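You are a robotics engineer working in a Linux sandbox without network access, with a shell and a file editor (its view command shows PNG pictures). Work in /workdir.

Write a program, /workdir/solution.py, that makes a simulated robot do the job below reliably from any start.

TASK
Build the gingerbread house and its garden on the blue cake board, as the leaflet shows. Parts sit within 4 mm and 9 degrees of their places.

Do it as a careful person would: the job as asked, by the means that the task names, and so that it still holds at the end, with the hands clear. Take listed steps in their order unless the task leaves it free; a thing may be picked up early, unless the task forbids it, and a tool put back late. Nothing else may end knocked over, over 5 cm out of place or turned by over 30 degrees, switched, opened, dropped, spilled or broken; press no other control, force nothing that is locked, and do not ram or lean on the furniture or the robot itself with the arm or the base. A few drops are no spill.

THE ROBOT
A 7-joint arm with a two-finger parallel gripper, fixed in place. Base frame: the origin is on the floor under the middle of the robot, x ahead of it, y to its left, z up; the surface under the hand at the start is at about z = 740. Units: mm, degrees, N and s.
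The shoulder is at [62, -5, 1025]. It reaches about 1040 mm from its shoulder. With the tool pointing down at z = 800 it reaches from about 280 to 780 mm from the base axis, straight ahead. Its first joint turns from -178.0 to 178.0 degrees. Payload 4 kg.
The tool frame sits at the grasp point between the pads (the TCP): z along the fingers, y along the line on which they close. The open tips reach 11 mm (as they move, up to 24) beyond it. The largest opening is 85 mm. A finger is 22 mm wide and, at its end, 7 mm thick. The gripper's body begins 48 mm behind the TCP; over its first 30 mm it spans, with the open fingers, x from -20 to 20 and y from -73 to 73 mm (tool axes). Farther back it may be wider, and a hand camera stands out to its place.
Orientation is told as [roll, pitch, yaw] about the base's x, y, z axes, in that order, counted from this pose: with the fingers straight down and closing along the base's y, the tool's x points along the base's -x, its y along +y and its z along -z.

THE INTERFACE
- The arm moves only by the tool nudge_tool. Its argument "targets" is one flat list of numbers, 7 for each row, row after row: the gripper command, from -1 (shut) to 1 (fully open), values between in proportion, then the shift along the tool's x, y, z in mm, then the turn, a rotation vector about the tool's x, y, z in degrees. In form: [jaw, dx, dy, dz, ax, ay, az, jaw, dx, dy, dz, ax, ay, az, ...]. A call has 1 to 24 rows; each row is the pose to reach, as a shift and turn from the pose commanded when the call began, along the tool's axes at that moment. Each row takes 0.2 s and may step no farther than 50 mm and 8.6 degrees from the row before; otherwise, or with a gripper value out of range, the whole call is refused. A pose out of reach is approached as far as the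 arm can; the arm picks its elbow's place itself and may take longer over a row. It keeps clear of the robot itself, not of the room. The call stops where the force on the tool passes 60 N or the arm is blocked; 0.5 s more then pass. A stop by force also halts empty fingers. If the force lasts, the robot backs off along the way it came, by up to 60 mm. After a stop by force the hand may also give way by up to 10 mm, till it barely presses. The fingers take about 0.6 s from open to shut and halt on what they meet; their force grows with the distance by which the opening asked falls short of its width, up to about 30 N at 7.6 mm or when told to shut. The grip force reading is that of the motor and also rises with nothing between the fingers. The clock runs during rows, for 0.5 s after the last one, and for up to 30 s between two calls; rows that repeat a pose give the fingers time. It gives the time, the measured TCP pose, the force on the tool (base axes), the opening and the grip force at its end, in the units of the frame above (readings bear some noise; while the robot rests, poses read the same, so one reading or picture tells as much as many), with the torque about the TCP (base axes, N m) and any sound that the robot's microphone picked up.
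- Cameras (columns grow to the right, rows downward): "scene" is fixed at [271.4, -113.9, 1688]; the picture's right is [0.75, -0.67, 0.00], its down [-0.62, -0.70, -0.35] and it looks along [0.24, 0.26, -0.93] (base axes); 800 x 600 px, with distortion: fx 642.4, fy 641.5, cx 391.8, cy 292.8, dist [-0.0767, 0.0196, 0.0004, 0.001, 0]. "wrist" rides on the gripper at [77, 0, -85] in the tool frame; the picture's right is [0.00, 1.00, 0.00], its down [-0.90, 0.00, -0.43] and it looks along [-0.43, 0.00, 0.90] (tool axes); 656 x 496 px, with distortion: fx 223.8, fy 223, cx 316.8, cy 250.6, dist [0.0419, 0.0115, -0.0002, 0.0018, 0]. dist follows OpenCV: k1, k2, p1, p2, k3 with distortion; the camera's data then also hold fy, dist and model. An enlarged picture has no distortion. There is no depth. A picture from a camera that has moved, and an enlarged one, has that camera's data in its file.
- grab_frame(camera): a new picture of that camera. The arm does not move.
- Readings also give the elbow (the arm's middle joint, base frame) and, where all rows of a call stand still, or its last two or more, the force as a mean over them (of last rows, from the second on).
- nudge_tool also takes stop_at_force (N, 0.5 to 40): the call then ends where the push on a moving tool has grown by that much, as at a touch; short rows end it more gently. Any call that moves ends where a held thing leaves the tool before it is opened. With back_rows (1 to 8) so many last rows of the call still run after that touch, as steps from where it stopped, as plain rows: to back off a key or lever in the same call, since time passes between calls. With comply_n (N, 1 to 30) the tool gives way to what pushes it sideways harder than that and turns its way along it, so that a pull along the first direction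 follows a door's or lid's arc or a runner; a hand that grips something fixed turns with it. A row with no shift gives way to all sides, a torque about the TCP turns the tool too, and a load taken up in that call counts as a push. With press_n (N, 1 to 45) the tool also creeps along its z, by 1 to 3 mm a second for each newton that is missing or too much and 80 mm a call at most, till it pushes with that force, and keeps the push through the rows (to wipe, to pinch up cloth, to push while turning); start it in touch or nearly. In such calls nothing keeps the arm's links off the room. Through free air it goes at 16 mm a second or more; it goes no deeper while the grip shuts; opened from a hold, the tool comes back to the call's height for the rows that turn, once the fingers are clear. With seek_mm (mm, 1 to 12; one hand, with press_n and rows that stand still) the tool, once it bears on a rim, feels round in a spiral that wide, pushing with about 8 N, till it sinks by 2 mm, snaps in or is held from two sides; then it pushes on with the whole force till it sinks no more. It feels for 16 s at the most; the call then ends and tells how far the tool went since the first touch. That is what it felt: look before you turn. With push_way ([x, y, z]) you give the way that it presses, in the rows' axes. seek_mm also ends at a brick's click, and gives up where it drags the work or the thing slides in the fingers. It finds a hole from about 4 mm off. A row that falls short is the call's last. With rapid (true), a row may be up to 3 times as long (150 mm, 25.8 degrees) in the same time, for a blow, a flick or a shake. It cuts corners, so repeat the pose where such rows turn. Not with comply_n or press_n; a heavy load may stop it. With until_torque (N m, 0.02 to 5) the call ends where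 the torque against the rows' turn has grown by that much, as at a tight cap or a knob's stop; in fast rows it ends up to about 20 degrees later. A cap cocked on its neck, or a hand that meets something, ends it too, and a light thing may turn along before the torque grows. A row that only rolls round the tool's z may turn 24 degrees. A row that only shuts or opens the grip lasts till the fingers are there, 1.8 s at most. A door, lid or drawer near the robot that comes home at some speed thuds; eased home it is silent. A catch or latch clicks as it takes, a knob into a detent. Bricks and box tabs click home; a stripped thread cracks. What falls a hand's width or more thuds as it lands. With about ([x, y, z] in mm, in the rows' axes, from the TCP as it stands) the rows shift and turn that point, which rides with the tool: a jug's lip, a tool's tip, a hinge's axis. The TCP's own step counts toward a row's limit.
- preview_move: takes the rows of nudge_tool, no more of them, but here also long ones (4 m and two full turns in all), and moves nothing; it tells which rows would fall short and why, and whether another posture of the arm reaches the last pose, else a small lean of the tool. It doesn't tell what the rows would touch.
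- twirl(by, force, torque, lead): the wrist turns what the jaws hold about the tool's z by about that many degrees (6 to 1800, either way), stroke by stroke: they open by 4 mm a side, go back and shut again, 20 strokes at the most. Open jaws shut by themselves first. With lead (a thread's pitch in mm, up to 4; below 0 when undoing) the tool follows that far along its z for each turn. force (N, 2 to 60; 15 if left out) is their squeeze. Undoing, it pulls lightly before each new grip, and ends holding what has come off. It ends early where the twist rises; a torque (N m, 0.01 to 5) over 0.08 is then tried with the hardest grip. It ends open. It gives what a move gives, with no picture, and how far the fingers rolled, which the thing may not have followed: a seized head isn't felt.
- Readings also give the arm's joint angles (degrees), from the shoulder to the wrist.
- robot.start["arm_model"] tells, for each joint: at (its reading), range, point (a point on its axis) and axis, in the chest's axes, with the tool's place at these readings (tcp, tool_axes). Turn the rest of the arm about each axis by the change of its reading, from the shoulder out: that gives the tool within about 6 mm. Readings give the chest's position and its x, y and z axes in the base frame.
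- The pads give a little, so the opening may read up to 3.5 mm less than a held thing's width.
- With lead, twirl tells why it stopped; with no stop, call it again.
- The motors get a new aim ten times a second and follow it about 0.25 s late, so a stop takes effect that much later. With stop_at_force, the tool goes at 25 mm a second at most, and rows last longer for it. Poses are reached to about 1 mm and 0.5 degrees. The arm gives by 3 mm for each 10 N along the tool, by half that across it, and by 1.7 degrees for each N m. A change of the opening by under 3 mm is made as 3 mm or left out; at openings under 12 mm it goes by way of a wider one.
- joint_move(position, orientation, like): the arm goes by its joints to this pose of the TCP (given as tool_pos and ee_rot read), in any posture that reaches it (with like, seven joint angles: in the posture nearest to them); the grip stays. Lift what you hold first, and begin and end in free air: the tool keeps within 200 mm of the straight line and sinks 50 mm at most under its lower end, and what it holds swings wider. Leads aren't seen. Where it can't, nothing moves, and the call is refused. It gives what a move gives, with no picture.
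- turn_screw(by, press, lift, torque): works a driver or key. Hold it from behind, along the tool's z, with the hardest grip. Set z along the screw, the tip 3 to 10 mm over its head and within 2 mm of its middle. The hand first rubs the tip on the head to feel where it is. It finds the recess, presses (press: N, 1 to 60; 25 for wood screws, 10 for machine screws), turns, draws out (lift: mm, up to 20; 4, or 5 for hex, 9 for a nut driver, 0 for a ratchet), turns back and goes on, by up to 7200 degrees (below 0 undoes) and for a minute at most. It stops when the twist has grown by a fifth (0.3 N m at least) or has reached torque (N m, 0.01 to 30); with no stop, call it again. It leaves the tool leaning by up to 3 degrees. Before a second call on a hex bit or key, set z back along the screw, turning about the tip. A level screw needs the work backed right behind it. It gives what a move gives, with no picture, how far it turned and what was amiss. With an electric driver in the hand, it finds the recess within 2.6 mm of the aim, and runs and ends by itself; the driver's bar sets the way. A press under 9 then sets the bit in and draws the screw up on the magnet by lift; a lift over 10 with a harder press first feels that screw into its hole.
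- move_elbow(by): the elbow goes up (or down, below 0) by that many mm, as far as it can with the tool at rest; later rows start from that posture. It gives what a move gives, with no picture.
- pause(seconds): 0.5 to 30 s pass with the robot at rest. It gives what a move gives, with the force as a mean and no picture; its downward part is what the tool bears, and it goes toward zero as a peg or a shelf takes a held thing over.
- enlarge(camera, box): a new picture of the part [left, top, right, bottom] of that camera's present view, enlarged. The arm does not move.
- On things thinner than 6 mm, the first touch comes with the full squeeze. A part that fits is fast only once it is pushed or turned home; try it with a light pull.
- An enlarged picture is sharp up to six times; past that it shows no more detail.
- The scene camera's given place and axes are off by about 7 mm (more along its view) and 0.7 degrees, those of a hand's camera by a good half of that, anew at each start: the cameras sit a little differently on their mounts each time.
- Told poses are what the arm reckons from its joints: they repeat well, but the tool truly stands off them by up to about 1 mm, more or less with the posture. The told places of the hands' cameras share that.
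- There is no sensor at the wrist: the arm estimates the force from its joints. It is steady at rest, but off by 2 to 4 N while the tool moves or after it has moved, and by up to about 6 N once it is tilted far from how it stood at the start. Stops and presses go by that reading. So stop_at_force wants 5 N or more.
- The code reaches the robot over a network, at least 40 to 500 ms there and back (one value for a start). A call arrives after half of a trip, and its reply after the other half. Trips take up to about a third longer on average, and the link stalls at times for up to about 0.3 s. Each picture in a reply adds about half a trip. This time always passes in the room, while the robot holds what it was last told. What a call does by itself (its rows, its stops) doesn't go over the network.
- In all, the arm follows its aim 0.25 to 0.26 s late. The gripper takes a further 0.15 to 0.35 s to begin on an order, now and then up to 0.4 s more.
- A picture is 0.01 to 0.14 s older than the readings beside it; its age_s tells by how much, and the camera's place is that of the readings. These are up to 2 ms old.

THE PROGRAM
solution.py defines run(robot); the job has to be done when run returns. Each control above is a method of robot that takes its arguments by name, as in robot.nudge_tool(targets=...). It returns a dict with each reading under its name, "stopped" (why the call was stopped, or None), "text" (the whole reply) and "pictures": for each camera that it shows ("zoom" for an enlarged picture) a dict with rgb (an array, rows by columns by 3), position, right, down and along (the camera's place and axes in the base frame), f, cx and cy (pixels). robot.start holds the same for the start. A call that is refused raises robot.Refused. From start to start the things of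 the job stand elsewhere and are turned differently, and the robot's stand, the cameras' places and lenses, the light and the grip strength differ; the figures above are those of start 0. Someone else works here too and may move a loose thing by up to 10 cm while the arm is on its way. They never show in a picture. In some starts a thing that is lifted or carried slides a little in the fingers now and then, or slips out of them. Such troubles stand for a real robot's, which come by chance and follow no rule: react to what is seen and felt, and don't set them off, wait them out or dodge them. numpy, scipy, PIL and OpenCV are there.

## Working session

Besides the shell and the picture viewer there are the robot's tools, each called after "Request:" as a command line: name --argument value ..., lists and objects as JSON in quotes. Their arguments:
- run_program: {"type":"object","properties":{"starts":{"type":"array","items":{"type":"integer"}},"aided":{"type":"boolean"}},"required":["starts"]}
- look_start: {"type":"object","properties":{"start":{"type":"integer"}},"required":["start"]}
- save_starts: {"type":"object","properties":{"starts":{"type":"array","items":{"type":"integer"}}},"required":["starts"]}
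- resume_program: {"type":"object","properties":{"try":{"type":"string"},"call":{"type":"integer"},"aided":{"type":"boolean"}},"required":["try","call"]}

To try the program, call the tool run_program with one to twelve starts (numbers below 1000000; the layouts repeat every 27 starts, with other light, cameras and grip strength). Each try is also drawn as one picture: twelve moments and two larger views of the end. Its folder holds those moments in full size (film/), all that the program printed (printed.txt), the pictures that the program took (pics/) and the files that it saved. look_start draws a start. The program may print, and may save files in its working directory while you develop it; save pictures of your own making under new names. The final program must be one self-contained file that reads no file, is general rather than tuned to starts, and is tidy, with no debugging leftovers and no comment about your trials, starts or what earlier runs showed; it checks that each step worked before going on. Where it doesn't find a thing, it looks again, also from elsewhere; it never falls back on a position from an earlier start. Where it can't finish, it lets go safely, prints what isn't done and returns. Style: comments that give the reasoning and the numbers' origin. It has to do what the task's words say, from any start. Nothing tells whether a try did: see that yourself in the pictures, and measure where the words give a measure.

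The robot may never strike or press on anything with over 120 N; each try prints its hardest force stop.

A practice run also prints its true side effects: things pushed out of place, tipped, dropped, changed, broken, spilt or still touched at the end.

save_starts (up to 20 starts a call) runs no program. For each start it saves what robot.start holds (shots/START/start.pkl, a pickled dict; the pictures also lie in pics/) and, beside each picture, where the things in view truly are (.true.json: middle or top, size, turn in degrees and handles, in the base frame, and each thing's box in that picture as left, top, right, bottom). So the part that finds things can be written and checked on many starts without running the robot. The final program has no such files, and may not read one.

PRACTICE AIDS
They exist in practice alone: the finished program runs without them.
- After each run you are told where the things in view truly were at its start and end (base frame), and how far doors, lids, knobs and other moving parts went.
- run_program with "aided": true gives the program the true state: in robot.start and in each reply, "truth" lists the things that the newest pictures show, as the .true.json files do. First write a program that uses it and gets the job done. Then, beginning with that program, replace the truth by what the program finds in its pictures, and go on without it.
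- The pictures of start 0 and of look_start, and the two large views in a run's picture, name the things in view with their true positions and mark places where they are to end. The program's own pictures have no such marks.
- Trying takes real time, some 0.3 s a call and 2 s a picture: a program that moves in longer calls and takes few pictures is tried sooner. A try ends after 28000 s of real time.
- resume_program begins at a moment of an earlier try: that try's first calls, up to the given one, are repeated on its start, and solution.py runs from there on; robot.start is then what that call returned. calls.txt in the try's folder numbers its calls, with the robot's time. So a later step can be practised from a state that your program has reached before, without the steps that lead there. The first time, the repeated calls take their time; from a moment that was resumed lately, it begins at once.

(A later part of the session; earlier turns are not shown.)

View /workdir/runs/071_start1038/film.png

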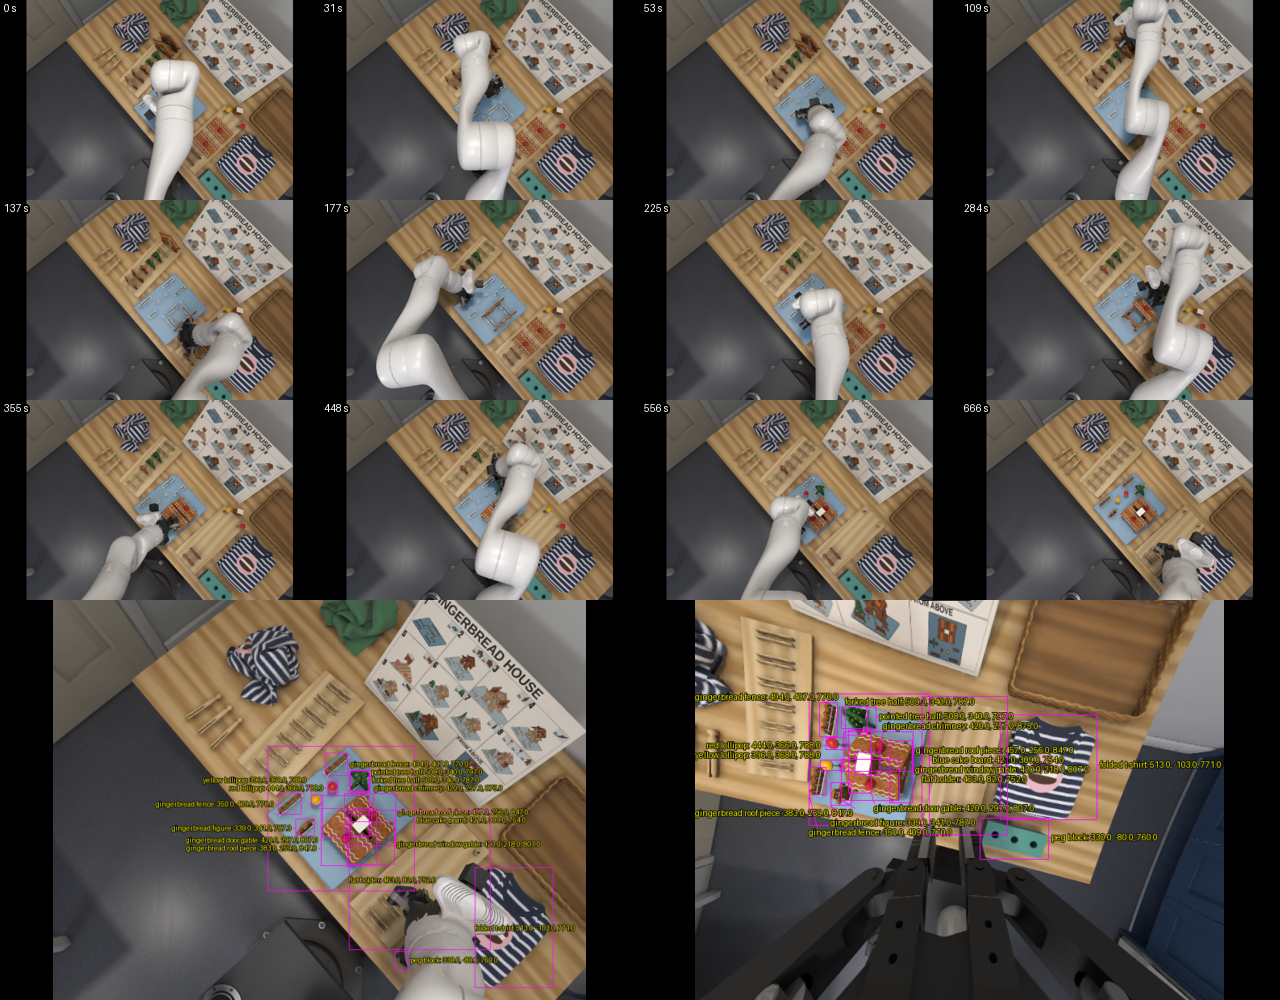

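Request:
run_program --starts '[1039,1040,1041,1042,1043,1044]'

```text
start 1039: the program ran to its end; ended at 682 s after 290 calls; force stops 0; side effects: none; picture: runs/072_start1039/film.png
truly, at the start (base frame, mm): blue cake board middle [475.0, 269.0, 754.0], turned 7.0 degrees; gingerbread window gable middle [583.0, 500.0, 803.0], turned -89.0 degrees; gingerbread door gable middle [628.0, 501.0, 803.0], turned -89.0 degrees; gingerbread side piece middle [358.0, 497.0, 781.0], turned -89.0 degrees; gingerbread side piece middle [403.0, 497.0, 781.0], turned -89.0 degrees; gingerbread roof piece middle [478.0, 32.0, 762.0], turned 0.0 degrees; gingerbread roof piece middle [570.0, 32.0, 762.0], turned 0.0 degrees; gingerbread chimney middle [648.0, 32.0, 768.0], turned -90.0 degrees; forked tree half middle [493.0, 499.0, 783.0], turned -89.0 degrees; pointed tree half middle [538.0, 500.0, 793.0], turned -89.0 degrees; gingerbread figure middle [448.0, 498.0, 783.0], turned -89.0 degrees; red lollipop middle [687.0, 106.0, 748.0], turned 37.0 degrees; yellow lollipop middle [650.0, 77.0, 784.0], turned -90.0 degrees; gingerbread fence middle [373.0, 32.0, 766.0], turned -90.0 degrees; gingerbread fence middle [415.0, 32.0, 766.0], turned -90.0 degrees; folded t-shirt middle [563.0, -153.0, 771.0], turned -89.0 degrees
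truly, at the end (base frame, mm): blue cake board middle [475.0, 269.0, 754.0], turned 7.0 degrees; gingerbread window gable middle [463.0, 360.0, 807.0], turned -173.0 degrees; gingerbread door gable middle [472.0, 282.0, 807.0], turned -173.0 degrees; gingerbread side piece middle [424.0, 316.0, 785.0], turned -83.0 degrees; gingerbread side piece middle [512.0, 327.0, 785.0], turned -83.0 degrees; gingerbread roof piece middle [430.0, 317.0, 847.0], turned 7.0 degrees; gingerbread roof piece middle [504.0, 326.0, 847.0], turned 7.0 degrees; gingerbread chimney middle [467.0, 322.0, 875.0], turned -173.0 degrees; forked tree half middle [390.0, 227.0, 787.0], turned -173.0 degrees; pointed tree half middle [390.0, 227.0, 797.0], turned -83.0 degrees; gingerbread figure middle [559.0, 249.0, 787.0], turned -173.0 degrees; red lollipop middle [455.0, 210.0, 788.0], turned -174.0 degrees; yellow lollipop middle [506.0, 216.0, 788.0], turned -128.0 degrees; gingerbread fence middle [415.0, 163.0, 770.0], turned -173.0 degrees; gingerbread fence middle [557.0, 181.0, 770.0], turned -173.0 degrees
right roof: it isn't where it was
All parts are in their places.

start 1040: the program ran to its end; ended at 749 s after 297 calls; force stops 0; side effects: none; picture: runs/072_start1040/film.png
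truly, at the start (base frame, mm): blue cake board middle [583.0, 222.0, 754.0], turned -91.0 degrees; gingerbread window gable middle [641.0, 445.0, 803.0], turned -91.0 degrees; gingerbread door gable middle [686.0, 445.0, 803.0], turned -91.0 degrees; gingerbread side piece middle [416.0, 447.0, 781.0], turned -91.0 degrees; gingerbread side piece middle [461.0, 447.0, 781.0], turned -91.0 degrees; gingerbread roof piece middle [510.0, -6.0, 762.0], turned -3.0 degrees; gingerbread roof piece middle [602.0, -11.0, 762.0], turned -3.0 degrees; gingerbread chimney middle [666.0, -12.0, 768.0], turned 5.0 degrees; forked tree half middle [551.0, 446.0, 783.0], turned -91.0 degrees; pointed tree half middle [596.0, 446.0, 793.0], turned -91.0 degrees; gingerbread figure middle [506.0, 446.0, 783.0], turned -91.0 degrees; red lollipop middle [676.0, -63.0, 784.0], turned -93.0 degrees; yellow lollipop middle [706.0, 39.0, 753.0], turned 152.0 degrees; gingerbread fence middle [405.0, 0.0, 766.0], turned -93.0 degrees; gingerbread fence middle [447.0, -3.0, 766.0], turned -93.0 degrees; flat holder middle [545.0, -8.0, 752.0], turned -93.0 degrees
truly, at the end (base frame, mm): blue cake board middle [583.0, 222.0, 754.0], turned -91.0 degrees; gingerbread window gable middle [674.0, 220.0, 807.0], turned -91.0 degrees; gingerbread door gable middle [596.0, 222.0, 807.0], turned -91.0 degrees; gingerbread side piece middle [637.0, 266.0, 785.0], turned 179.0 degrees; gingerbread side piece middle [635.0, 178.0, 785.0], turned 179.0 degrees; gingerbread roof piece middle [635.0, 258.0, 847.0], turned 89.0 degrees; gingerbread roof piece middle [635.0, 184.0, 847.0], turned 89.0 degrees; gingerbread chimney middle [635.0, 221.0, 875.0], turned 89.0 degrees; forked tree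 half middle [553.0, 312.0, 787.0], turned -91.0 degrees; pointed tree half middle [553.0, 312.0, 797.0], turned 179.0 degrees; gingerbread figure middle [552.0, 140.0, 787.0], turned -91.0 degrees; red lollipop middle [524.0, 245.0, 788.0], turned -61.0 degrees; yellow lollipop middle [524.0, 200.0, 788.0], turned 137.0 degrees; gingerbread fence middle [486.0, 296.0, 770.0], turned -91.0 degrees; gingerbread fence middle [483.0, 152.0, 770.0], turned -91.0 degrees; flat holder middle [545.0, -8.0, 752.0], turned -93.0 degrees
All parts are in their places.

start 1041: the program ran to its end; ended at 767 s after 298 calls; force stops 0; side effects: none; picture: runs/072_start1041/film.png
truly, at the start (base frame, mm): blue cake board middle [293.0, 524.0, 754.0], turned -43.0 degrees; gingerbread window gable middle [168.0, 729.0, 803.0], turned -46.0 degrees; gingerbread door gable middle [200.0, 760.0, 803.0], turned -46.0 degrees; gingerbread side piece middle [7.0, 571.0, 781.0], turned -46.0 degrees; gingerbread side piece middle [39.0, 603.0, 781.0], turned -46.0 degrees; gingerbread roof piece middle [386.0, 290.0, 762.0], turned 45.0 degrees; gingerbread roof piece middle [451.0, 355.0, 762.0], turned 45.0 degrees; gingerbread chimney middle [506.0, 410.0, 768.0], turned -45.0 degrees; forked tree half middle [104.0, 666.0, 783.0], turned -46.0 degrees; pointed tree half middle [136.0, 697.0, 793.0], turned -46.0 degrees; gingerbread figure middle [71.0, 634.0, 783.0], turned -46.0 degrees; red lollipop middle [539.0, 376.0, 784.0], turned -45.0 degrees; yellow lollipop middle [498.0, 476.0, 752.0], turned 116.0 degrees; gingerbread fence middle [312.0, 216.0, 766.0], turned -45.0 degrees; gingerbread fence middle [341.0, 245.0, 766.0], turned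 -45.0 degrees; slotted holder middle [104.0, 666.0, 749.0], turned -46.0 degrees
truly, at the end (base frame, mm): blue cake board middle [293.0, 524.0, 754.0], turned -43.0 degrees; gingerbread window gable middle [356.0, 590.0, 807.0], turned -43.0 degrees; gingerbread door gable middle [302.0, 533.0, 807.0], turned -44.0 degrees; gingerbread roof piece middle [302.0, 587.0, 847.0], turned 137.0 degrees; gingerbread roof piece middle [357.0, 537.0, 847.0], turned 137.0 degrees; gingerbread chimney middle [329.0, 562.0, 875.0], turned 137.0 degrees; forked tree half middle [207.0, 562.0, 787.0], turned -43.0 degrees; pointed tree half middle [207.0, 562.0, 797.0], turned -133.0 degrees; gingerbread figure middle [333.0, 446.0, 787.0], turned -43.0 degrees; red lollipop middle [238.0, 500.0, 788.0], turned 1.0 degrees; yellow lollipop middle [269.0, 465.0, 788.0], turned 127.0 degrees; gingerbread fence middle [173.0, 502.0, 770.0], turned 137.0 degrees; gingerbread fence middle [277.0, 404.0, 770.0], turned 137.0 degrees; dolly peg middle [-72.0, 637.0, 747.0], turned -40.0 degrees
All parts are in their places.

start 1042: the program ran to its end; ended at 602 s after 286 calls; force stops 0; side effects: none; picture: runs/072_start1042/film.png
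truly, at the start (base frame, mm): blue cake board middle [537.0, 121.0, 754.0], turned -88.0 degrees; gingerbread window gable middle [603.0, 338.0, 803.0], turned -90.0 degrees; gingerbread door gable middle [648.0, 338.0, 803.0], turned -90.0 degrees; gingerbread side piece middle [378.0, 338.0, 781.0], turned -90.0 degrees; gingerbread side piece middle [423.0, 338.0, 781.0], turned -90.0 degrees; gingerbread roof piece middle [496.0, -112.0, 762.0], turned 1.0 degrees; gingerbread roof piece middle [588.0, -111.0, 762.0], turned 1.0 degrees; gingerbread chimney middle [666.0, -109.0, 768.0], turned -89.0 degrees; forked tree half middle [513.0, 338.0, 783.0], turned -90.0 degrees; pointed tree half middle [558.0, 338.0, 793.0], turned -90.0 degrees; gingerbread figure middle [468.0, 338.0, 783.0], turned -90.0 degrees; red lollipop middle [666.0, -157.0, 784.0], turned -89.0 degrees; yellow lollipop middle [667.0, -64.0, 784.0], turned -89.0 degrees; gingerbread fence middle [391.0, -114.0, 766.0], turned -89.0 degrees; gingerbread fence middle [433.0, -113.0, 766.0], turned -89.0 degrees; slotted holder middle [513.0, 338.0, 749.0], turned -90.0 degrees
truly, at the end (base frame, mm): blue cake board middle [537.0, 121.0, 754.0], turned -88.0 degrees; gingerbread window gable middle [628.0, 123.0, 807.0], turned 92.0 degrees; gingerbread door gable middle [550.0, 120.0, 807.0], turned -88.0 degrees; gingerbread roof piece middle [588.0, 159.0, 847.0], turned -88.0 degrees; gingerbread roof piece middle [591.0, 84.0, 847.0], turned 92.0 degrees; gingerbread chimney middle [589.0, 122.0, 875.0], turned 92.0 degrees; forked tree half middle [503.0, 207.0, 787.0], turned -88.0 degrees; pointed tree half middle [502.0, 207.0, 797.0], turned -178.0 degrees; gingerbread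 figure middle [510.0, 37.0, 787.0], turned -88.0 degrees; red lollipop middle [478.0, 141.0, 788.0], turned -58.0 degrees; yellow lollipop middle [480.0, 95.0, 788.0], turned -73.0 degrees; gingerbread fence middle [437.0, 189.0, 770.0], turned 92.0 degrees; gingerbread fence middle [442.0, 45.0, 770.0], turned 92.0 degrees; slotted holder middle [513.0, 338.0, 749.0], turned -90.0 degrees; dolly peg middle [400.0, 451.0, 747.0], turned -85.0 degrees
All parts are in their places.

start 1043: the program ran to its end; ended at 718 s after 321 calls; force stops 0; side effects: none; picture: runs/072_start1043/film.png
truly, at the start (base frame, mm): blue cake board middle [238.0, 464.0, 754.0], turned 38.0 degrees; gingerbread window gable middle [160.0, 700.0, 803.0], turned -47.0 degrees; gingerbread door gable middle [193.0, 730.0, 803.0], turned -47.0 degrees; gingerbread side piece middle [-4.0, 546.0, 781.0], turned -47.0 degrees; gingerbread side piece middle [29.0, 577.0, 781.0], turned -47.0 degrees; gingerbread roof piece middle [386.0, 290.0, 762.0], turned 45.0 degrees; gingerbread roof piece middle [451.0, 355.0, 762.0], turned 45.0 degrees; gingerbread chimney middle [551.0, 424.0, 758.0], turned -45.0 degrees; forked tree half middle [94.0, 638.0, 783.0], turned -47.0 degrees; pointed tree half middle [127.0, 669.0, 793.0], turned -47.0 degrees; gingerbread figure middle [61.0, 608.0, 783.0], turned -47.0 degrees; red lollipop middle [508.0, 463.0, 752.0], turned 143.0 degrees; yellow lollipop middle [486.0, 411.0, 760.0], turned 119.0 degrees; gingerbread fence middle [312.0, 216.0, 766.0], turned -45.0 degrees; gingerbread fence middle [342.0, 245.0, 766.0], turned -45.0 degrees; slotted holder middle [94.0, 638.0, 749.0], turned -47.0 degrees
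truly, at the end (base frame, mm): blue cake board middle [238.0, 464.0, 754.0], turned 38.0 degrees; gingerbread window gable middle [182.0, 537.0, 807.0], turned -142.0 degrees; gingerbread door gable middle [230.0, 475.0, 807.0], turned -142.0 degrees; gingerbread side piece middle [171.0, 479.0, 785.0], turned -52.0 degrees; gingerbread side piece middle [241.0, 533.0, 785.0], turned -52.0 degrees; gingerbread roof piece middle [177.0, 482.0, 847.0], turned 38.0 degrees; gingerbread roof piece middle [236.0, 529.0, 847.0], turned 37.0 degrees; gingerbread chimney middle [207.0, 506.0, 876.0], turned 37.0 degrees; forked tree half middle [189.0, 385.0, 787.0], turned -142.0 degrees; pointed tree half middle [188.0, 385.0, 797.0], turned -52.0 degrees; gingerbread figure middle [321.0, 490.0, 787.0], turned -142.0 degrees; red lollipop middle [256.0, 403.0, 788.0], turned -105.0 degrees; yellow lollipop middle [292.0, 433.0, 788.0], turned -125.0 degrees; gingerbread fence middle [241.0, 342.0, 770.0], turned 38.0 degrees; gingerbread fence middle [355.0, 430.0, 770.0], turned 38.0 degrees; slotted holder middle [94.0, 638.0, 749.0], turned -47.0 degrees
All parts are in their places.

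start 1044: the program ran to its end; ended at 607 s after 259 calls; force stops 0; side effects: none; picture: runs/072_start1044/film.png
truly, at the start (base frame, mm): blue cake board middle [460.0, 249.0, 754.0], turned -91.0 degrees; gingerbread window gable middle [578.0, 487.0, 803.0], turned -91.0 degrees; gingerbread door gable middle [623.0, 486.0, 803.0], turned -91.0 degrees; gingerbread side piece middle [353.0, 491.0, 781.0], turned -91.0 degrees; gingerbread side piece middle [398.0, 490.0, 781.0], turned -91.0 degrees; gingerbread roof piece middle [428.0, 32.0, 762.0], turned 0.0 degrees; gingerbread roof piece middle [520.0, 32.0, 762.0], turned 0.0 degrees; gingerbread chimney middle [598.0, 32.0, 768.0], turned -90.0 degrees; forked tree half middle [488.0, 488.0, 783.0], turned -91.0 degrees; pointed tree half middle [533.0, 487.0, 793.0], turned -91.0 degrees; gingerbread figure middle [443.0, 489.0, 783.0], turned -91.0 degrees; red lollipop middle [597.0, -16.0, 784.0], turned -90.0 degrees; yellow lollipop middle [664.0, 111.0, 748.0], turned 60.0 degrees; gingerbread fence middle [323.0, 32.0, 766.0], turned -90.0 degrees; gingerbread fence middle [365.0, 32.0, 766.0], turned -90.0 degrees; flat holder middle [463.0, 32.0, 752.0], turned -90.0 degrees
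truly, at the end (base frame, mm): blue cake board middle [460.0, 249.0, 754.0], turned -91.0 degrees; gingerbread window gable middle [551.0, 246.0, 807.0], turned -92.0 degrees; gingerbread door gable middle [473.0, 248.0, 807.0], turned -92.0 degrees; gingerbread side piece middle [514.0, 292.0, 785.0], turned 179.0 degrees; gingerbread side piece middle [510.0, 204.0, 785.0], turned 179.0 degrees; gingerbread roof piece middle [514.0, 285.0, 847.0], turned -91.0 degrees; gingerbread roof piece middle [511.0, 210.0, 847.0], turned 89.0 degrees; gingerbread chimney middle [512.0, 247.0, 875.0], turned -91.0 degrees; forked tree half middle [431.0, 338.0, 787.0], turned -92.0 degrees; pointed tree half middle [430.0, 337.0, 797.0], turned 178.0 degrees; gingerbread figure middle [428.0, 167.0, 787.0], turned -91.0 degrees; red lollipop middle [402.0, 274.0, 788.0], turned -46.0 degrees; yellow lollipop middle [401.0, 224.0, 788.0], turned -145.0 degrees; gingerbread fence middle [364.0, 324.0, 770.0], turned -91.0 degrees; gingerbread fence middle [360.0, 180.0, 770.0], turned -91.0 degrees; flat holder middle [463.0, 32.0, 752.0], turned -90.0 degrees
All parts are in their places.
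```

```bash
cd /workdir && cat <<'EOF' | python dev/endcheck.py
1039: B 475 269 754 7; W 463 360 807 -173; D 472 282 807 -173; S 424 316 785 -83; S 512 327 785 -83; R 430 317 847 7; R 504 326 847 7; C 467 322 875 -173; TF 390 227 787 -173; TP 390 227 797 -83; M 559 249 787 -173; LR 455 210 788 0; LY 506 216 788 0; F 415 163 770 -173; F 557 181 770 -173
1040: B 583 222 754 -91; W 674 220 807 -91; D 596 222 807 -91; S 637 266 785 179; S 635 178 785 179; R 635 258 847 89; R 635 184 847 89; C 635 221 875 89; TF 553 312 787 -91; TP 553 312 797 179; M 552 140 787 -91; LR 524 245 788 0; LY 524 200 788 0; F 486 296 770 -91; F 483 152 770 -91
1041: B 293 524 754 -43; W 356 590 807 -43; D 302 533 807 -44; R 302 587 847 137; R 357 537 847 137; C 329 562 875 137; TF 207 562 787 -43; TP 207 562 797 -133; M 333 446 787 -43; LR 238 500 788 0; LY 269 465 788 0; F 173 502 770 137; F 277 404 770 137
1042: B 537 121 754 -88; W 628 123 807 92; D 550 120 807 -88; R 588 159 847 -88; R 591 84 847 92; C 589 122 875 92; TF 503 207 787 -88; TP 502 207 797 -178; M 510 37 787 -88; LR 478 141 788 0; LY 480 95 788 0; F 437 189 770 92; F 442 45 770 92
1043: B 238 464 754 38; W 182 537 807 -142; D 230 475 807 -142; S 171 479 785 -52; S 241 533 785 -52; R 177 482 847 38; R 236 529 847 37; C 207 506 876 37; TF 189 385 787 -142; TP 188 385 797 -52; M 321 490 787 -142; LR 256 403 788 0; LY 292 433 788 0; F 241 342 770 38; F 355 430 770 38
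1044: B 460 249 754 -91; W 551 246 807 -92; D 473 248 807 -92; S 514 292 785 179; S 510 204 785 179; R 514 285 847 -91; R 511 210 847 89; C 512 247 875 -91; TF 431 338 787 -92; TP 430 337 797 178; M 428 167 787 -91; LR 402 274 788 0; LY 401 224 788 0; F 364 324 770 -91; F 360 180 770 -91
EOF
```

```text
1039 worst 3.6 mm 0 deg | W 1.1/0, D 1.4/0, S 1.2/0, S 1.1/0, R 1.7/0, R 2.1/0, C 2.2/0, TF 1.6/0, TP 1.6/0, M 1.1/0, LR 3.6/0, LY 1.6/0, F 0.5/0, F 1.5/0
1040 worst 2.5 mm 0 deg | W 0.4/0, D 0.2/0, S 1.5/0, S 1.2/0, R 0.9/0, R 0.8/0, C 0.1/0, TF 1.5/0, TP 1.5/0, M 0.7/0, LR 2.5/0, LY 1.1/0, F 0.4/0, F 0.8/0
1041 worst 2.9 mm 1 deg | W 1.1/0, D 0.5/1, R 1.1/0, R 1.2/0, C 0.5/0, TF 1.4/0, TP 1.4/0, M 0.5/0, LR 2.9/0, LY 2.0/0, F 0.8/0, F 2.0/0
1042 worst 2.0 mm 0 deg | W 1.2/0, D 1.5/0, R 1.3/0, R 1.5/0, C 0.8/0, TF 1.3/0, TP 0.8/0, M 1.0/0, LR 2.0/0, LY 0.1/0, F 0.7/0, F 0.8/0
1043 worst 1.8 mm 1 deg | W 1.3/0, D 0.8/0, S 1.2/0, S 1.0/0, R 0.6/0, R 1.0/1, C 1.8/1, TF 0.8/0, TP 0.5/0, M 0.8/0, LR 1.3/0, LY 0.6/0, F 0.7/0, F 1.1/0
1044 worst 2.1 mm 1 deg | W 1.4/1, D 0.8/1, S 1.2/0, S 1.2/0, R 1.5/0, R 0.7/0, C 1.1/0, TF 1.5/1, TP 0.7/1, M 0.8/0, LR 0.4/0, LY 2.1/0, F 1.5/0, F 1.5/0
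```

Request:
run_program --starts '[1045,1046,1047,1048,1049]'

```text
start 1045: the program ran to its end; ended at 586 s after 261 calls; force stops 0; side effects: none; picture: runs/073_start1045/film.png
truly, at the start (base frame, mm): blue cake board middle [461.0, 259.0, 754.0], turned 97.0 degrees; gingerbread window gable middle [619.0, 498.0, 803.0], turned -90.0 degrees; gingerbread door gable middle [664.0, 498.0, 803.0], turned -90.0 degrees; gingerbread side piece middle [394.0, 498.0, 781.0], turned -90.0 degrees; gingerbread side piece middle [439.0, 498.0, 781.0], turned -90.0 degrees; gingerbread roof piece middle [478.0, 32.0, 762.0], turned 0.0 degrees; gingerbread roof piece middle [570.0, 32.0, 762.0], turned 0.0 degrees; gingerbread chimney middle [648.0, 32.0, 768.0], turned -90.0 degrees; forked tree half middle [529.0, 498.0, 783.0], turned -90.0 degrees; pointed tree half middle [574.0, 498.0, 793.0], turned -90.0 degrees; gingerbread figure middle [484.0, 498.0, 783.0], turned -90.0 degrees; red lollipop middle [647.0, -16.0, 784.0], turned -90.0 degrees; yellow lollipop middle [650.0, 77.0, 784.0], turned -90.0 degrees; gingerbread fence middle [373.0, 32.0, 766.0], turned -90.0 degrees; gingerbread fence middle [415.0, 32.0, 766.0], turned -90.0 degrees; peg block middle [380.0, -130.0, 760.0], turned -90.0 degrees
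truly, at the end (base frame, mm): blue cake board middle [461.0, 259.0, 754.0], turned 97.0 degrees; gingerbread window gable middle [370.0, 247.0, 807.0], turned -83.0 degrees; gingerbread door gable middle [448.0, 257.0, 807.0], turned -83.0 degrees; gingerbread roof piece middle [415.0, 215.0, 847.0], turned 97.0 degrees; gingerbread roof piece middle [405.0, 289.0, 847.0], turned -83.0 degrees; gingerbread chimney middle [410.0, 252.0, 875.0], turned -83.0 degrees; forked tree half middle [504.0, 175.0, 787.0], turned -83.0 degrees; pointed tree half middle [505.0, 176.0, 797.0], turned -173.0 degrees; gingerbread figure middle [481.0, 343.0, 787.0], turned -83.0 degrees; red lollipop middle [524.0, 241.0, 788.0], turned -68.0 degrees; yellow lollipop middle [519.0, 290.0, 788.0], turned -53.0 degrees; gingerbread fence middle [549.0, 344.0, 770.0], turned -83.0 degrees; slotted holder middle [529.0, 498.0, 749.0], turned -90.0 degrees; dolly peg middle [400.0, 601.0, 747.0], turned -85.0 degrees; flat holder middle [513.0, 32.0, 752.0], turned -90.0 degrees; leaflet middle [830.0, 311.0, 873.0], turned -90.0 degrees
All parts are in their places.

start 1046: the program ran to its end; ended at 728 s after 317 calls; force stops 0; side effects: none; picture: runs/073_start1046/film.png
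truly, at the start (base frame, mm): blue cake board middle [588.0, 310.0, 754.0], turned -93.0 degrees; gingerbread window gable middle [580.0, 548.0, 803.0], turned -87.0 degrees; gingerbread door gable middle [625.0, 550.0, 803.0], turned -87.0 degrees; gingerbread side piece middle [355.0, 536.0, 781.0], turned -87.0 degrees; gingerbread side piece middle [400.0, 538.0, 781.0], turned -87.0 degrees; gingerbread roof piece middle [478.0, 82.0, 762.0], turned 0.0 degrees; gingerbread roof piece middle [570.0, 82.0, 762.0], turned 0.0 degrees; gingerbread chimney middle [705.0, 79.0, 756.0], turned -11.0 degrees; forked tree half middle [490.0, 543.0, 783.0], turned -87.0 degrees; pointed tree half middle [535.0, 546.0, 793.0], turned -87.0 degrees; gingerbread figure middle [445.0, 541.0, 783.0], turned -87.0 degrees; red lollipop middle [376.0, 143.0, 757.0], turned -68.0 degrees; yellow lollipop middle [650.0, 127.0, 784.0], turned -90.0 degrees; gingerbread fence middle [373.0, 82.0, 766.0], turned -90.0 degrees; gingerbread fence middle [415.0, 82.0, 766.0], turned -90.0 degrees; slotted holder middle [490.0, 543.0, 749.0], turned -87.0 degrees
truly, at the end (base frame, mm): blue cake board middle [588.0, 310.0, 754.0], turned -93.0 degrees; gingerbread window gable middle [679.0, 305.0, 807.0], turned -93.0 degrees; gingerbread door gable middle [601.0, 308.0, 807.0], turned -93.0 degrees; gingerbread side piece middle [639.0, 263.0, 785.0], turned 177.0 degrees; gingerbread roof piece middle [643.0, 344.0, 847.0], turned 87.0 degrees; gingerbread roof piece middle [639.0, 269.0, 847.0], turned 87.0 degrees; gingerbread chimney middle [640.0, 307.0, 875.0], turned -93.0 degrees; forked tree half middle [560.0, 399.0, 787.0], turned -93.0 degrees; pointed tree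 half middle [561.0, 399.0, 797.0], turned 177.0 degrees; gingerbread figure middle [554.0, 228.0, 787.0], turned -93.0 degrees; red lollipop middle [532.0, 337.0, 788.0], turned 137.0 degrees; yellow lollipop middle [529.0, 289.0, 788.0], turned -78.0 degrees; gingerbread fence middle [493.0, 386.0, 770.0], turned -93.0 degrees; gingerbread fence middle [487.0, 243.0, 770.0], turned -93.0 degrees
All parts are in their places.

start 1047: the program ran to its end; ended at 689 s after 287 calls; force stops 0; side effects: none; picture: runs/073_start1047/film.png
truly, at the start (base frame, mm): blue cake board middle [317.0, 463.0, 754.0], turned -49.0 degrees; gingerbread window gable middle [242.0, 720.0, 803.0], turned -44.0 degrees; gingerbread door gable middle [273.0, 753.0, 803.0], turned -44.0 degrees; gingerbread side piece middle [87.0, 557.0, 781.0], turned -44.0 degrees; gingerbread side piece middle [118.0, 590.0, 781.0], turned -44.0 degrees; gingerbread roof piece middle [492.0, 325.0, 762.0], turned 45.0 degrees; gingerbread roof piece middle [557.0, 390.0, 762.0], turned 45.0 degrees; gingerbread chimney middle [612.0, 446.0, 768.0], turned -45.0 degrees; forked tree half middle [180.0, 655.0, 783.0], turned -44.0 degrees; pointed tree half middle [211.0, 688.0, 793.0], turned -44.0 degrees; gingerbread figure middle [149.0, 622.0, 783.0], turned -44.0 degrees; red lollipop middle [645.0, 411.0, 784.0], turned -45.0 degrees; yellow lollipop middle [581.0, 479.0, 784.0], turned -45.0 degrees; gingerbread fence middle [418.0, 251.0, 766.0], turned -45.0 degrees; gingerbread fence middle [448.0, 281.0, 766.0], turned -45.0 degrees; flat holder middle [517.0, 350.0, 752.0], turned -45.0 degrees
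truly, at the end (base frame, mm): blue cake board middle [317.0, 463.0, 754.0], turned -49.0 degrees; gingerbread window gable middle [387.0, 523.0, 807.0], turned -49.0 degrees; gingerbread door gable middle [327.0, 472.0, 807.0], turned -49.0 degrees; gingerbread roof piece middle [332.0, 525.0, 847.0], turned 131.0 degrees; gingerbread roof piece middle [381.0, 469.0, 847.0], turned 131.0 degrees; gingerbread chimney middle [356.0, 497.0, 875.0], turned 131.0 degrees; forked tree half middle [236.0, 508.0, 787.0], turned -49.0 degrees; pointed tree half middle [236.0, 508.0, 797.0], turned -139.0 degrees; gingerbread figure middle [349.0, 381.0, 787.0], turned -49.0 degrees; red lollipop middle [260.0, 443.0, 788.0], turned -4.0 degrees; yellow lollipop middle [291.0, 406.0, 788.0], turned -34.0 degrees; gingerbread fence middle [197.0, 453.0, 770.0], turned 131.0 degrees; gingerbread fence middle [291.0, 345.0, 770.0], turned 131.0 degrees
right roof: it isn't where it was
All parts are in their places.

start 1048: the program ran to its end; ended at 638 s after 295 calls; force stops 0; side effects: none; picture: runs/073_start1048/film.png
truly, at the start (base frame, mm): blue cake board middle [528.0, 169.0, 754.0], turned 5.0 degrees; gingerbread window gable middle [594.0, 399.0, 803.0], turned -89.0 degrees; gingerbread door gable middle [639.0, 399.0, 803.0], turned -89.0 degrees; gingerbread side piece middle [369.0, 397.0, 781.0], turned -89.0 degrees; gingerbread side piece middle [414.0, 397.0, 781.0], turned -89.0 degrees; gingerbread roof piece middle [472.0, -59.0, 762.0], turned -3.0 degrees; gingerbread roof piece middle [564.0, -63.0, 762.0], turned -3.0 degrees; gingerbread chimney middle [642.0, -66.0, 768.0], turned -93.0 degrees; forked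 tree half middle [504.0, 398.0, 783.0], turned -89.0 degrees; pointed tree half middle [549.0, 398.0, 793.0], turned -89.0 degrees; gingerbread figure middle [459.0, 397.0, 783.0], turned -89.0 degrees; red lollipop middle [639.0, -114.0, 784.0], turned -92.0 degrees; yellow lollipop middle [613.0, 66.0, 765.0], turned 6.0 degrees; gingerbread fence middle [367.0, -54.0, 766.0], turned -93.0 degrees; gingerbread fence middle [409.0, -56.0, 766.0], turned -93.0 degrees; folded t-shirt middle [563.0, -253.0, 771.0], turned -89.0 degrees
truly, at the end (base frame, mm): blue cake board middle [528.0, 169.0, 754.0], turned 5.0 degrees; gingerbread window gable middle [520.0, 259.0, 807.0], turned -175.0 degrees; gingerbread door gable middle [527.0, 181.0, 807.0], turned -175.0 degrees; gingerbread side piece middle [480.0, 217.0, 785.0], turned -85.0 degrees; gingerbread side piece middle [567.0, 226.0, 785.0], turned -85.0 degrees; gingerbread roof piece middle [486.0, 216.0, 847.0], turned 5.0 degrees; gingerbread roof piece middle [561.0, 223.0, 847.0], turned 5.0 degrees; gingerbread chimney middle [523.0, 220.0, 875.0], turned 5.0 degrees; forked tree half middle [444.0, 129.0, 787.0], turned -175.0 degrees; pointed tree half middle [444.0, 129.0, 797.0], turned -85.0 degrees; gingerbread figure middle [612.0, 146.0, 787.0], turned -175.0 degrees; red lollipop middle [510.0, 108.0, 788.0], turned -55.0 degrees; yellow lollipop middle [558.0, 111.0, 788.0], turned -171.0 degrees; gingerbread fence middle [465.0, 65.0, 770.0], turned 5.0 degrees; gingerbread fence middle [608.0, 77.0, 770.0], turned 5.0 degrees; slotted holder middle [505.0, 398.0, 749.0], turned -89.0 degrees
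All parts are in their places.

start 1049: the program ran to its end; ended at 587 s after 254 calls; force stops 0; side effects: none; picture: runs/073_start1049/film.png
truly, at the start (base frame, mm): blue cake board middle [489.0, 215.0, 754.0], turned -92.0 degrees; gingerbread window gable middle [556.0, 440.0, 803.0], turned -90.0 degrees; gingerbread door gable middle [601.0, 440.0, 803.0], turned -90.0 degrees; gingerbread side piece middle [331.0, 439.0, 781.0], turned -90.0 degrees; gingerbread side piece middle [376.0, 439.0, 781.0], turned -90.0 degrees; gingerbread roof piece middle [408.0, -6.0, 762.0], turned -1.0 degrees; gingerbread roof piece middle [500.0, -7.0, 762.0], turned -1.0 degrees; gingerbread chimney middle [578.0, -8.0, 768.0], turned -91.0 degrees; forked tree half middle [466.0, 440.0, 783.0], turned -90.0 degrees; pointed tree half middle [511.0, 440.0, 793.0], turned -90.0 degrees; gingerbread figure middle [421.0, 439.0, 783.0], turned -90.0 degrees; red lollipop middle [577.0, -56.0, 784.0], turned -91.0 degrees; yellow lollipop middle [580.0, 37.0, 784.0], turned -91.0 degrees; gingerbread fence middle [303.0, -5.0, 766.0], turned -91.0 degrees; gingerbread fence middle [345.0, -5.0, 766.0], turned -91.0 degrees; slotted holder middle [466.0, 440.0, 749.0], turned -90.0 degrees
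truly, at the end (base frame, mm): blue cake board middle [489.0, 215.0, 754.0], turned -92.0 degrees; gingerbread window gable middle [580.0, 211.0, 807.0], turned -92.0 degrees; gingerbread door gable middle [502.0, 214.0, 807.0], turned -92.0 degrees; gingerbread roof piece middle [543.0, 250.0, 847.0], turned -92.0 degrees; gingerbread roof piece middle [539.0, 175.0, 847.0], turned 88.0 degrees; gingerbread chimney middle [541.0, 213.0, 875.0], turned -92.0 degrees; forked tree half middle [461.0, 304.0, 787.0], turned -92.0 degrees; pointed tree half middle [461.0, 304.0, 797.0], turned 178.0 degrees; gingerbread figure middle [456.0, 134.0, 787.0], turned -92.0 degrees; red lollipop middle [433.0, 240.0, 788.0], turned -47.0 degrees; yellow lollipop middle [431.0, 192.0, 788.0], turned -63.0 degrees; gingerbread fence middle [394.0, 292.0, 770.0], turned 88.0 degrees; gingerbread fence middle [388.0, 147.0, 770.0], turned 88.0 degrees; slotted holder middle [466.0, 440.0, 749.0], turned -90.0 degrees
All parts are in their places.
```

```bash
cd /workdir && md5sum solution.py bak/solution_final_070.py && ls runs | tail -6 && cat <<'EOF' | python dev/endcheck.py
1045: B 461 259 754 97; W 370 247 807 -83; D 448 257 807 -83; R 415 215 847 97; R 405 289 847 -83; C 410 252 875 -83; TF 504 175 787 -83; TP 505 176 797 -173; M 481 343 787 -83; LR 524 241 788 0; LY 519 290 788 0; F 549 344 770 -83
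1046: B 588 310 754 -93; W 679 305 807 -93; D 601 308 807 -93; S 639 263 785 177; R 643 344 847 87; R 639 269 847 87; C 640 307 875 -93; TF 560 399 787 -93; TP 561 399 797 177; M 554 228 787 -93; LR 532 337 788 0; LY 529 289 788 0; F 493 386 770 -93; F 487 243 770 -93
1047: B 317 463 754 -49; W 387 523 807 -49; D 327 472 807 -49; R 332 525 847 131; R 381 469 847 131; C 356 497 875 131; TF 236 508 787 -49; TP 236 508 797 -139; M 349 381 787 -49; LR 260 443 788 0; LY 291 406 788 0; F 197 453 770 131; F 291 345 770 131
1048: B 528 169 754 5; W 520 259 807 -175; D 527 181 807 -175; S 480 217 785 -85; S 567 226 785 -85; R 486 216 847 5; R 561 223 847 5; C 523 220 875 5; TF 444 129 787 -175; TP 444 129 797 -85; M 612 146 787 -175; LR 510 108 788 0; LY 558 111 788 0; F 465 65 770 5; F 608 77 770 5
1049: B 489 215 754 -92; W 580 211 807 -92; D 502 214 807 -92; R 543 250 847 -92; R 539 175 847 88; C 541 213 875 -92; TF 461 304 787 -92; TP 461 304 797 178; M 456 134 787 -92; LR 433 240 788 0; LY 431 192 788 0; F 394 292 770 88; F 388 147 770 88
EOF
cat dev/inspect_solution.py; for s in 1045 1046 1047 1049; do tail -1 runs/073_start$s/calls.txt; done
```

```text
3337f55b787a4a697399a66c3efd1308  solution.py
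3337f55b787a4a697399a66c3efd1308  bak/solution_final_070.py
072_start1044
073_start1045
073_start1046
073_start1047
073_start1048
073_start1049
1045 worst 3.4 mm 0 deg | W 1.1/0, D 0.4/0, R 1.1/0, R 0.9/0, C 0.9/0, TF 0.8/0, TP 1.6/0, M 1.1/0, LR 2.8/0, LY 3.4/0, F 1.7/0
1046 worst 1.7 mm 0 deg | W 0.3/0, D 1.3/0, S 1.4/0, R 1.3/0, R 1.3/0, C 0.3/0, TF 0.9/0, TP 0.7/0, M 1.7/0, LR 0.7/0, LY 0.2/0, F 1.4/0, F 0.7/0
1047 worst 2.5 mm 0 deg | W 1.4/0, D 0.5/0, R 0.5/0, R 0.2/0, C 0.3/0, TF 1.0/0, TP 1.0/0, M 0.9/0, LR 2.5/0, LY 2.2/0, F 1.2/0, F 1.0/0
1048 worst 2.5 mm 0 deg | W 0.7/0, D 1.0/0, S 0.4/0, S 1.4/0, R 1.5/0, R 1.1/0, C 0.9/0, TF 1.0/0, TP 1.0/0, M 0.4/0, LR 1.4/0, LY 2.5/0, F 0.2/0, F 0.7/0
1049 worst 1.7 mm 0 deg | W 0.8/0, D 0.5/0, R 1.0/0, R 1.0/0, C 0.2/0, TF 0.9/0, TP 0.9/0, M 0.2/0, LR 1.5/0, LY 1.3/0, F 1.7/0, F 0.8/0
import numpy as np
G={'gingerbread side piece':[(-44,52,785,90),(44,52,785,90)],'gingerbread fence':[(-72,-98,770,0),(72,-98,770,0)],
   'red lollipop':[(-24,-58,788,None)],'yellow lollipop':[(24,-58,788,None)]}
def things(r):
    t=r.get('truth') or []
    if isinstance(t,dict):
        t=t.get('things') or sum([v['things'] if isinstance(v,dict) else v for v in t.values()],[])
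    return t
def run(robot):
    seen={}; board=None; tilts=0
    def note(r):
        nonlocal board,tilts
        for t in things(r):
            if t['name']=='blue cake board': board=t
        for t in things(r):
            if board and t['name'] in G:
                a=np.radians(board['yaw']); R=np.array([[np.cos(a),np.sin(a)],[-np.sin(a),np.cos(a)]])
                p=np.r_[R@(np.array(t['centre'][:2])-board['centre'][:2]),t['centre'][2]]
                d,g=min(((np.linalg.norm(p-g[:3]),g) for g in G[t['name']]),key=lambda x:x[0])
                turn=0 if g[3] is None else abs((t['yaw']-board['yaw']-g[3]+90)%180-90)
                seen[t['name'],g[0]]=f"{d:.1f} mm, turn {turn:.0f}, tilt {t['tilt']}"
    note(robot.grab_frame(camera='wrist')); note(robot.grab_frame(camera='scene'))
    c=np.array(board['centre'][:2]); a=np.radians(board['yaw'])
    ex,ey=np.array([np.cos(a),np.sin(a)]),np.array([-np.sin(a),np.cos(a)]); h=c+52*ey
    for off in [s*d*ex+k*ey for d in (200,140) for k in (0,-80,80) for s in (1,-1)]+[-150*ey]:
        if len(seen)==6: break
        p=h+off; yaw=np.degrees(np.arctan2(p[1],p[0]))
        p=p+77*np.array([np.cos(np.radians(yaw)),np.sin(np.radians(yaw))])*0
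        for y in (yaw,yaw+180):
            try:
                robot.joint_move(position=[*map(float,p),1030.],orientation=[0,0,float((y+180)%360-180)])
            except robot.Refused:
                continue
            note(robot.grab_frame(camera='wrist')); note(robot.grab_frame(camera='scene'))
    for k in sorted(seen): print(k,seen[k])
261 585.7 s enlarge
317 727.5 s enlarge
287 688.2 s enlarge
254 586.5 s enlarge
```

View /workdir/runs/073_start1045/film.png

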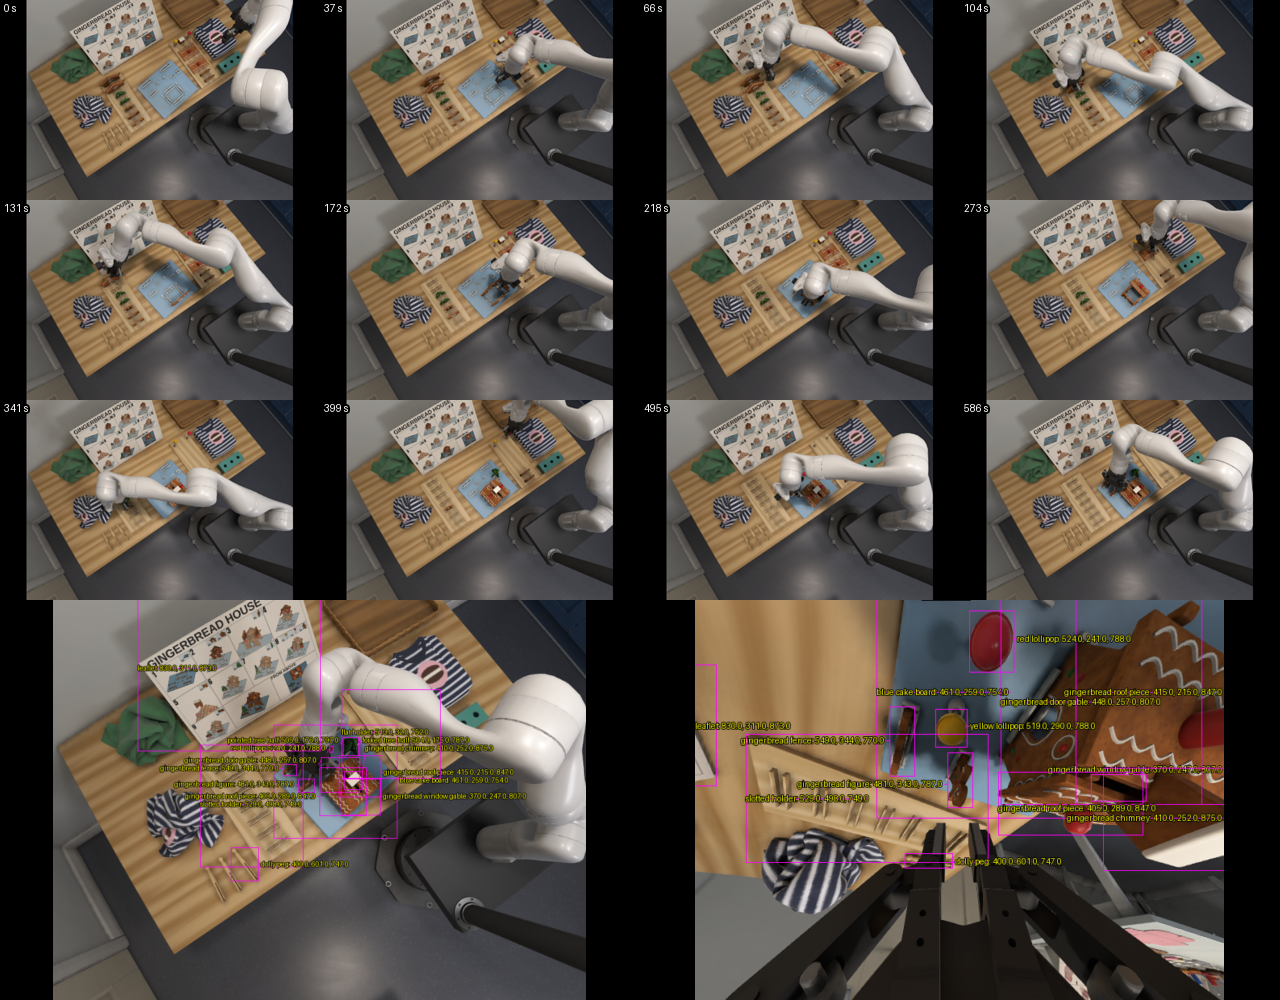

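```bash
cd /workdir && cp dev/inspect_solution.py solution.py && md5sum solution.py bak/solution_final_070.py
```

```text
9a7fd9078d0c8207b4bf9093fdf70b58  solution.py
3337f55b787a4a697399a66c3efd1308  bak/solution_final_070.py
```

Request:
resume_program --try "runs/073_start1045" --call 261 --aided true

```text
start 1045: the program ran to its end; ended at 587 s after 2 calls; force stops 0; side effects: none; picture: runs/074_start1045/film.png
truly, at the start (base frame, mm): blue cake board middle [461.0, 259.0, 754.0], turned 97.0 degrees; gingerbread window gable middle [619.0, 498.0, 803.0], turned -90.0 degrees; gingerbread door gable middle [664.0, 498.0, 803.0], turned -90.0 degrees; gingerbread side piece middle [394.0, 498.0, 781.0], turned -90.0 degrees; gingerbread side piece middle [439.0, 498.0, 781.0], turned -90.0 degrees; gingerbread roof piece middle [478.0, 32.0, 762.0], turned 0.0 degrees; gingerbread roof piece middle [570.0, 32.0, 762.0], turned 0.0 degrees; gingerbread chimney middle [648.0, 32.0, 768.0], turned -90.0 degrees; forked tree half middle [529.0, 498.0, 783.0], turned -90.0 degrees; pointed tree half middle [574.0, 498.0, 793.0], turned -90.0 degrees; gingerbread figure middle [484.0, 498.0, 783.0], turned -90.0 degrees; red lollipop middle [647.0, -16.0, 784.0], turned -90.0 degrees; yellow lollipop middle [650.0, 77.0, 784.0], turned -90.0 degrees; gingerbread fence middle [373.0, 32.0, 766.0], turned -90.0 degrees; gingerbread fence middle [415.0, 32.0, 766.0], turned -90.0 degrees; peg block middle [380.0, -130.0, 760.0], turned -90.0 degrees
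truly, at the end (base frame, mm): blue cake board middle [461.0, 259.0, 754.0], turned 97.0 degrees; gingerbread window gable middle [370.0, 247.0, 807.0], turned -83.0 degrees; gingerbread door gable middle [448.0, 257.0, 807.0], turned -83.0 degrees; gingerbread roof piece middle [415.0, 215.0, 847.0], turned 97.0 degrees; gingerbread roof piece middle [405.0, 289.0, 847.0], turned -83.0 degrees; gingerbread chimney middle [410.0, 252.0, 875.0], turned -83.0 degrees; forked tree half middle [504.0, 175.0, 787.0], turned -83.0 degrees; pointed tree half middle [505.0, 176.0, 797.0], turned -173.0 degrees; gingerbread figure middle [481.0, 343.0, 787.0], turned -83.0 degrees; red lollipop middle [524.0, 241.0, 788.0], turned -68.0 degrees; yellow lollipop middle [519.0, 290.0, 788.0], turned -53.0 degrees; gingerbread fence middle [549.0, 344.0, 770.0], turned -83.0 degrees; slotted holder middle [529.0, 498.0, 749.0], turned -90.0 degrees; dolly peg middle [400.0, 601.0, 747.0], turned -85.0 degrees; flat holder middle [513.0, 32.0, 752.0], turned -90.0 degrees; leaflet middle [830.0, 311.0, 873.0], turned -90.0 degrees
('gingerbread fence', -72) 1.8 mm, turn 0, tilt 0
('gingerbread fence', 72) 1.7 mm, turn 0, tilt 0
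('gingerbread side piece', -44) 0.3 mm, turn 0, tilt 0
('gingerbread side piece', 44) 0.3 mm, turn 0, tilt 0
('red lollipop', -24) 2.8 mm, turn 0, tilt 5
('yellow lollipop', 24) 3.4 mm, turn 0, tilt 6
```

Request:
resume_program --try "runs/073_start1046" --call 317 --aided true

```text
start 1046: the program ran to its end; ended at 728 s after 2 calls; force stops 0; side effects: none; picture: runs/075_start1046/film.png
truly, at the start (base frame, mm): blue cake board middle [588.0, 310.0, 754.0], turned -93.0 degrees; gingerbread window gable middle [580.0, 548.0, 803.0], turned -87.0 degrees; gingerbread door gable middle [625.0, 550.0, 803.0], turned -87.0 degrees; gingerbread side piece middle [355.0, 536.0, 781.0], turned -87.0 degrees; gingerbread side piece middle [400.0, 538.0, 781.0], turned -87.0 degrees; gingerbread roof piece middle [478.0, 82.0, 762.0], turned 0.0 degrees; gingerbread roof piece middle [570.0, 82.0, 762.0], turned 0.0 degrees; gingerbread chimney middle [705.0, 79.0, 756.0], turned -11.0 degrees; forked tree half middle [490.0, 543.0, 783.0], turned -87.0 degrees; pointed tree half middle [535.0, 546.0, 793.0], turned -87.0 degrees; gingerbread figure middle [445.0, 541.0, 783.0], turned -87.0 degrees; red lollipop middle [376.0, 143.0, 757.0], turned -68.0 degrees; yellow lollipop middle [650.0, 127.0, 784.0], turned -90.0 degrees; gingerbread fence middle [373.0, 82.0, 766.0], turned -90.0 degrees; gingerbread fence middle [415.0, 82.0, 766.0], turned -90.0 degrees; slotted holder middle [490.0, 543.0, 749.0], turned -87.0 degrees
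truly, at the end (base frame, mm): blue cake board middle [588.0, 310.0, 754.0], turned -93.0 degrees; gingerbread window gable middle [679.0, 305.0, 807.0], turned -93.0 degrees; gingerbread door gable middle [601.0, 308.0, 807.0], turned -93.0 degrees; gingerbread side piece middle [639.0, 263.0, 785.0], turned 177.0 degrees; gingerbread roof piece middle [643.0, 344.0, 847.0], turned 87.0 degrees; gingerbread roof piece middle [639.0, 269.0, 847.0], turned 87.0 degrees; gingerbread chimney middle [640.0, 307.0, 875.0], turned -93.0 degrees; forked tree half middle [560.0, 399.0, 787.0], turned -93.0 degrees; pointed tree half middle [561.0, 399.0, 797.0], turned 177.0 degrees; gingerbread figure middle [554.0, 228.0, 787.0], turned -93.0 degrees; red lollipop middle [532.0, 337.0, 788.0], turned 137.0 degrees; yellow lollipop middle [529.0, 289.0, 788.0], turned -78.0 degrees; gingerbread fence middle [493.0, 386.0, 770.0], turned -93.0 degrees; gingerbread fence middle [487.0, 243.0, 770.0], turned -93.0 degrees
('gingerbread fence', -72) 1.4 mm, turn 0, tilt 0
('gingerbread fence', 72) 0.7 mm, turn 0, tilt 0
('gingerbread side piece', -44) 0.8 mm, turn 0, tilt 0
('gingerbread side piece', 44) 1.4 mm, turn 0, tilt 0
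('red lollipop', -24) 0.7 mm, turn 0, tilt 0
('yellow lollipop', 24) 0.2 mm, turn 0, tilt 0
```

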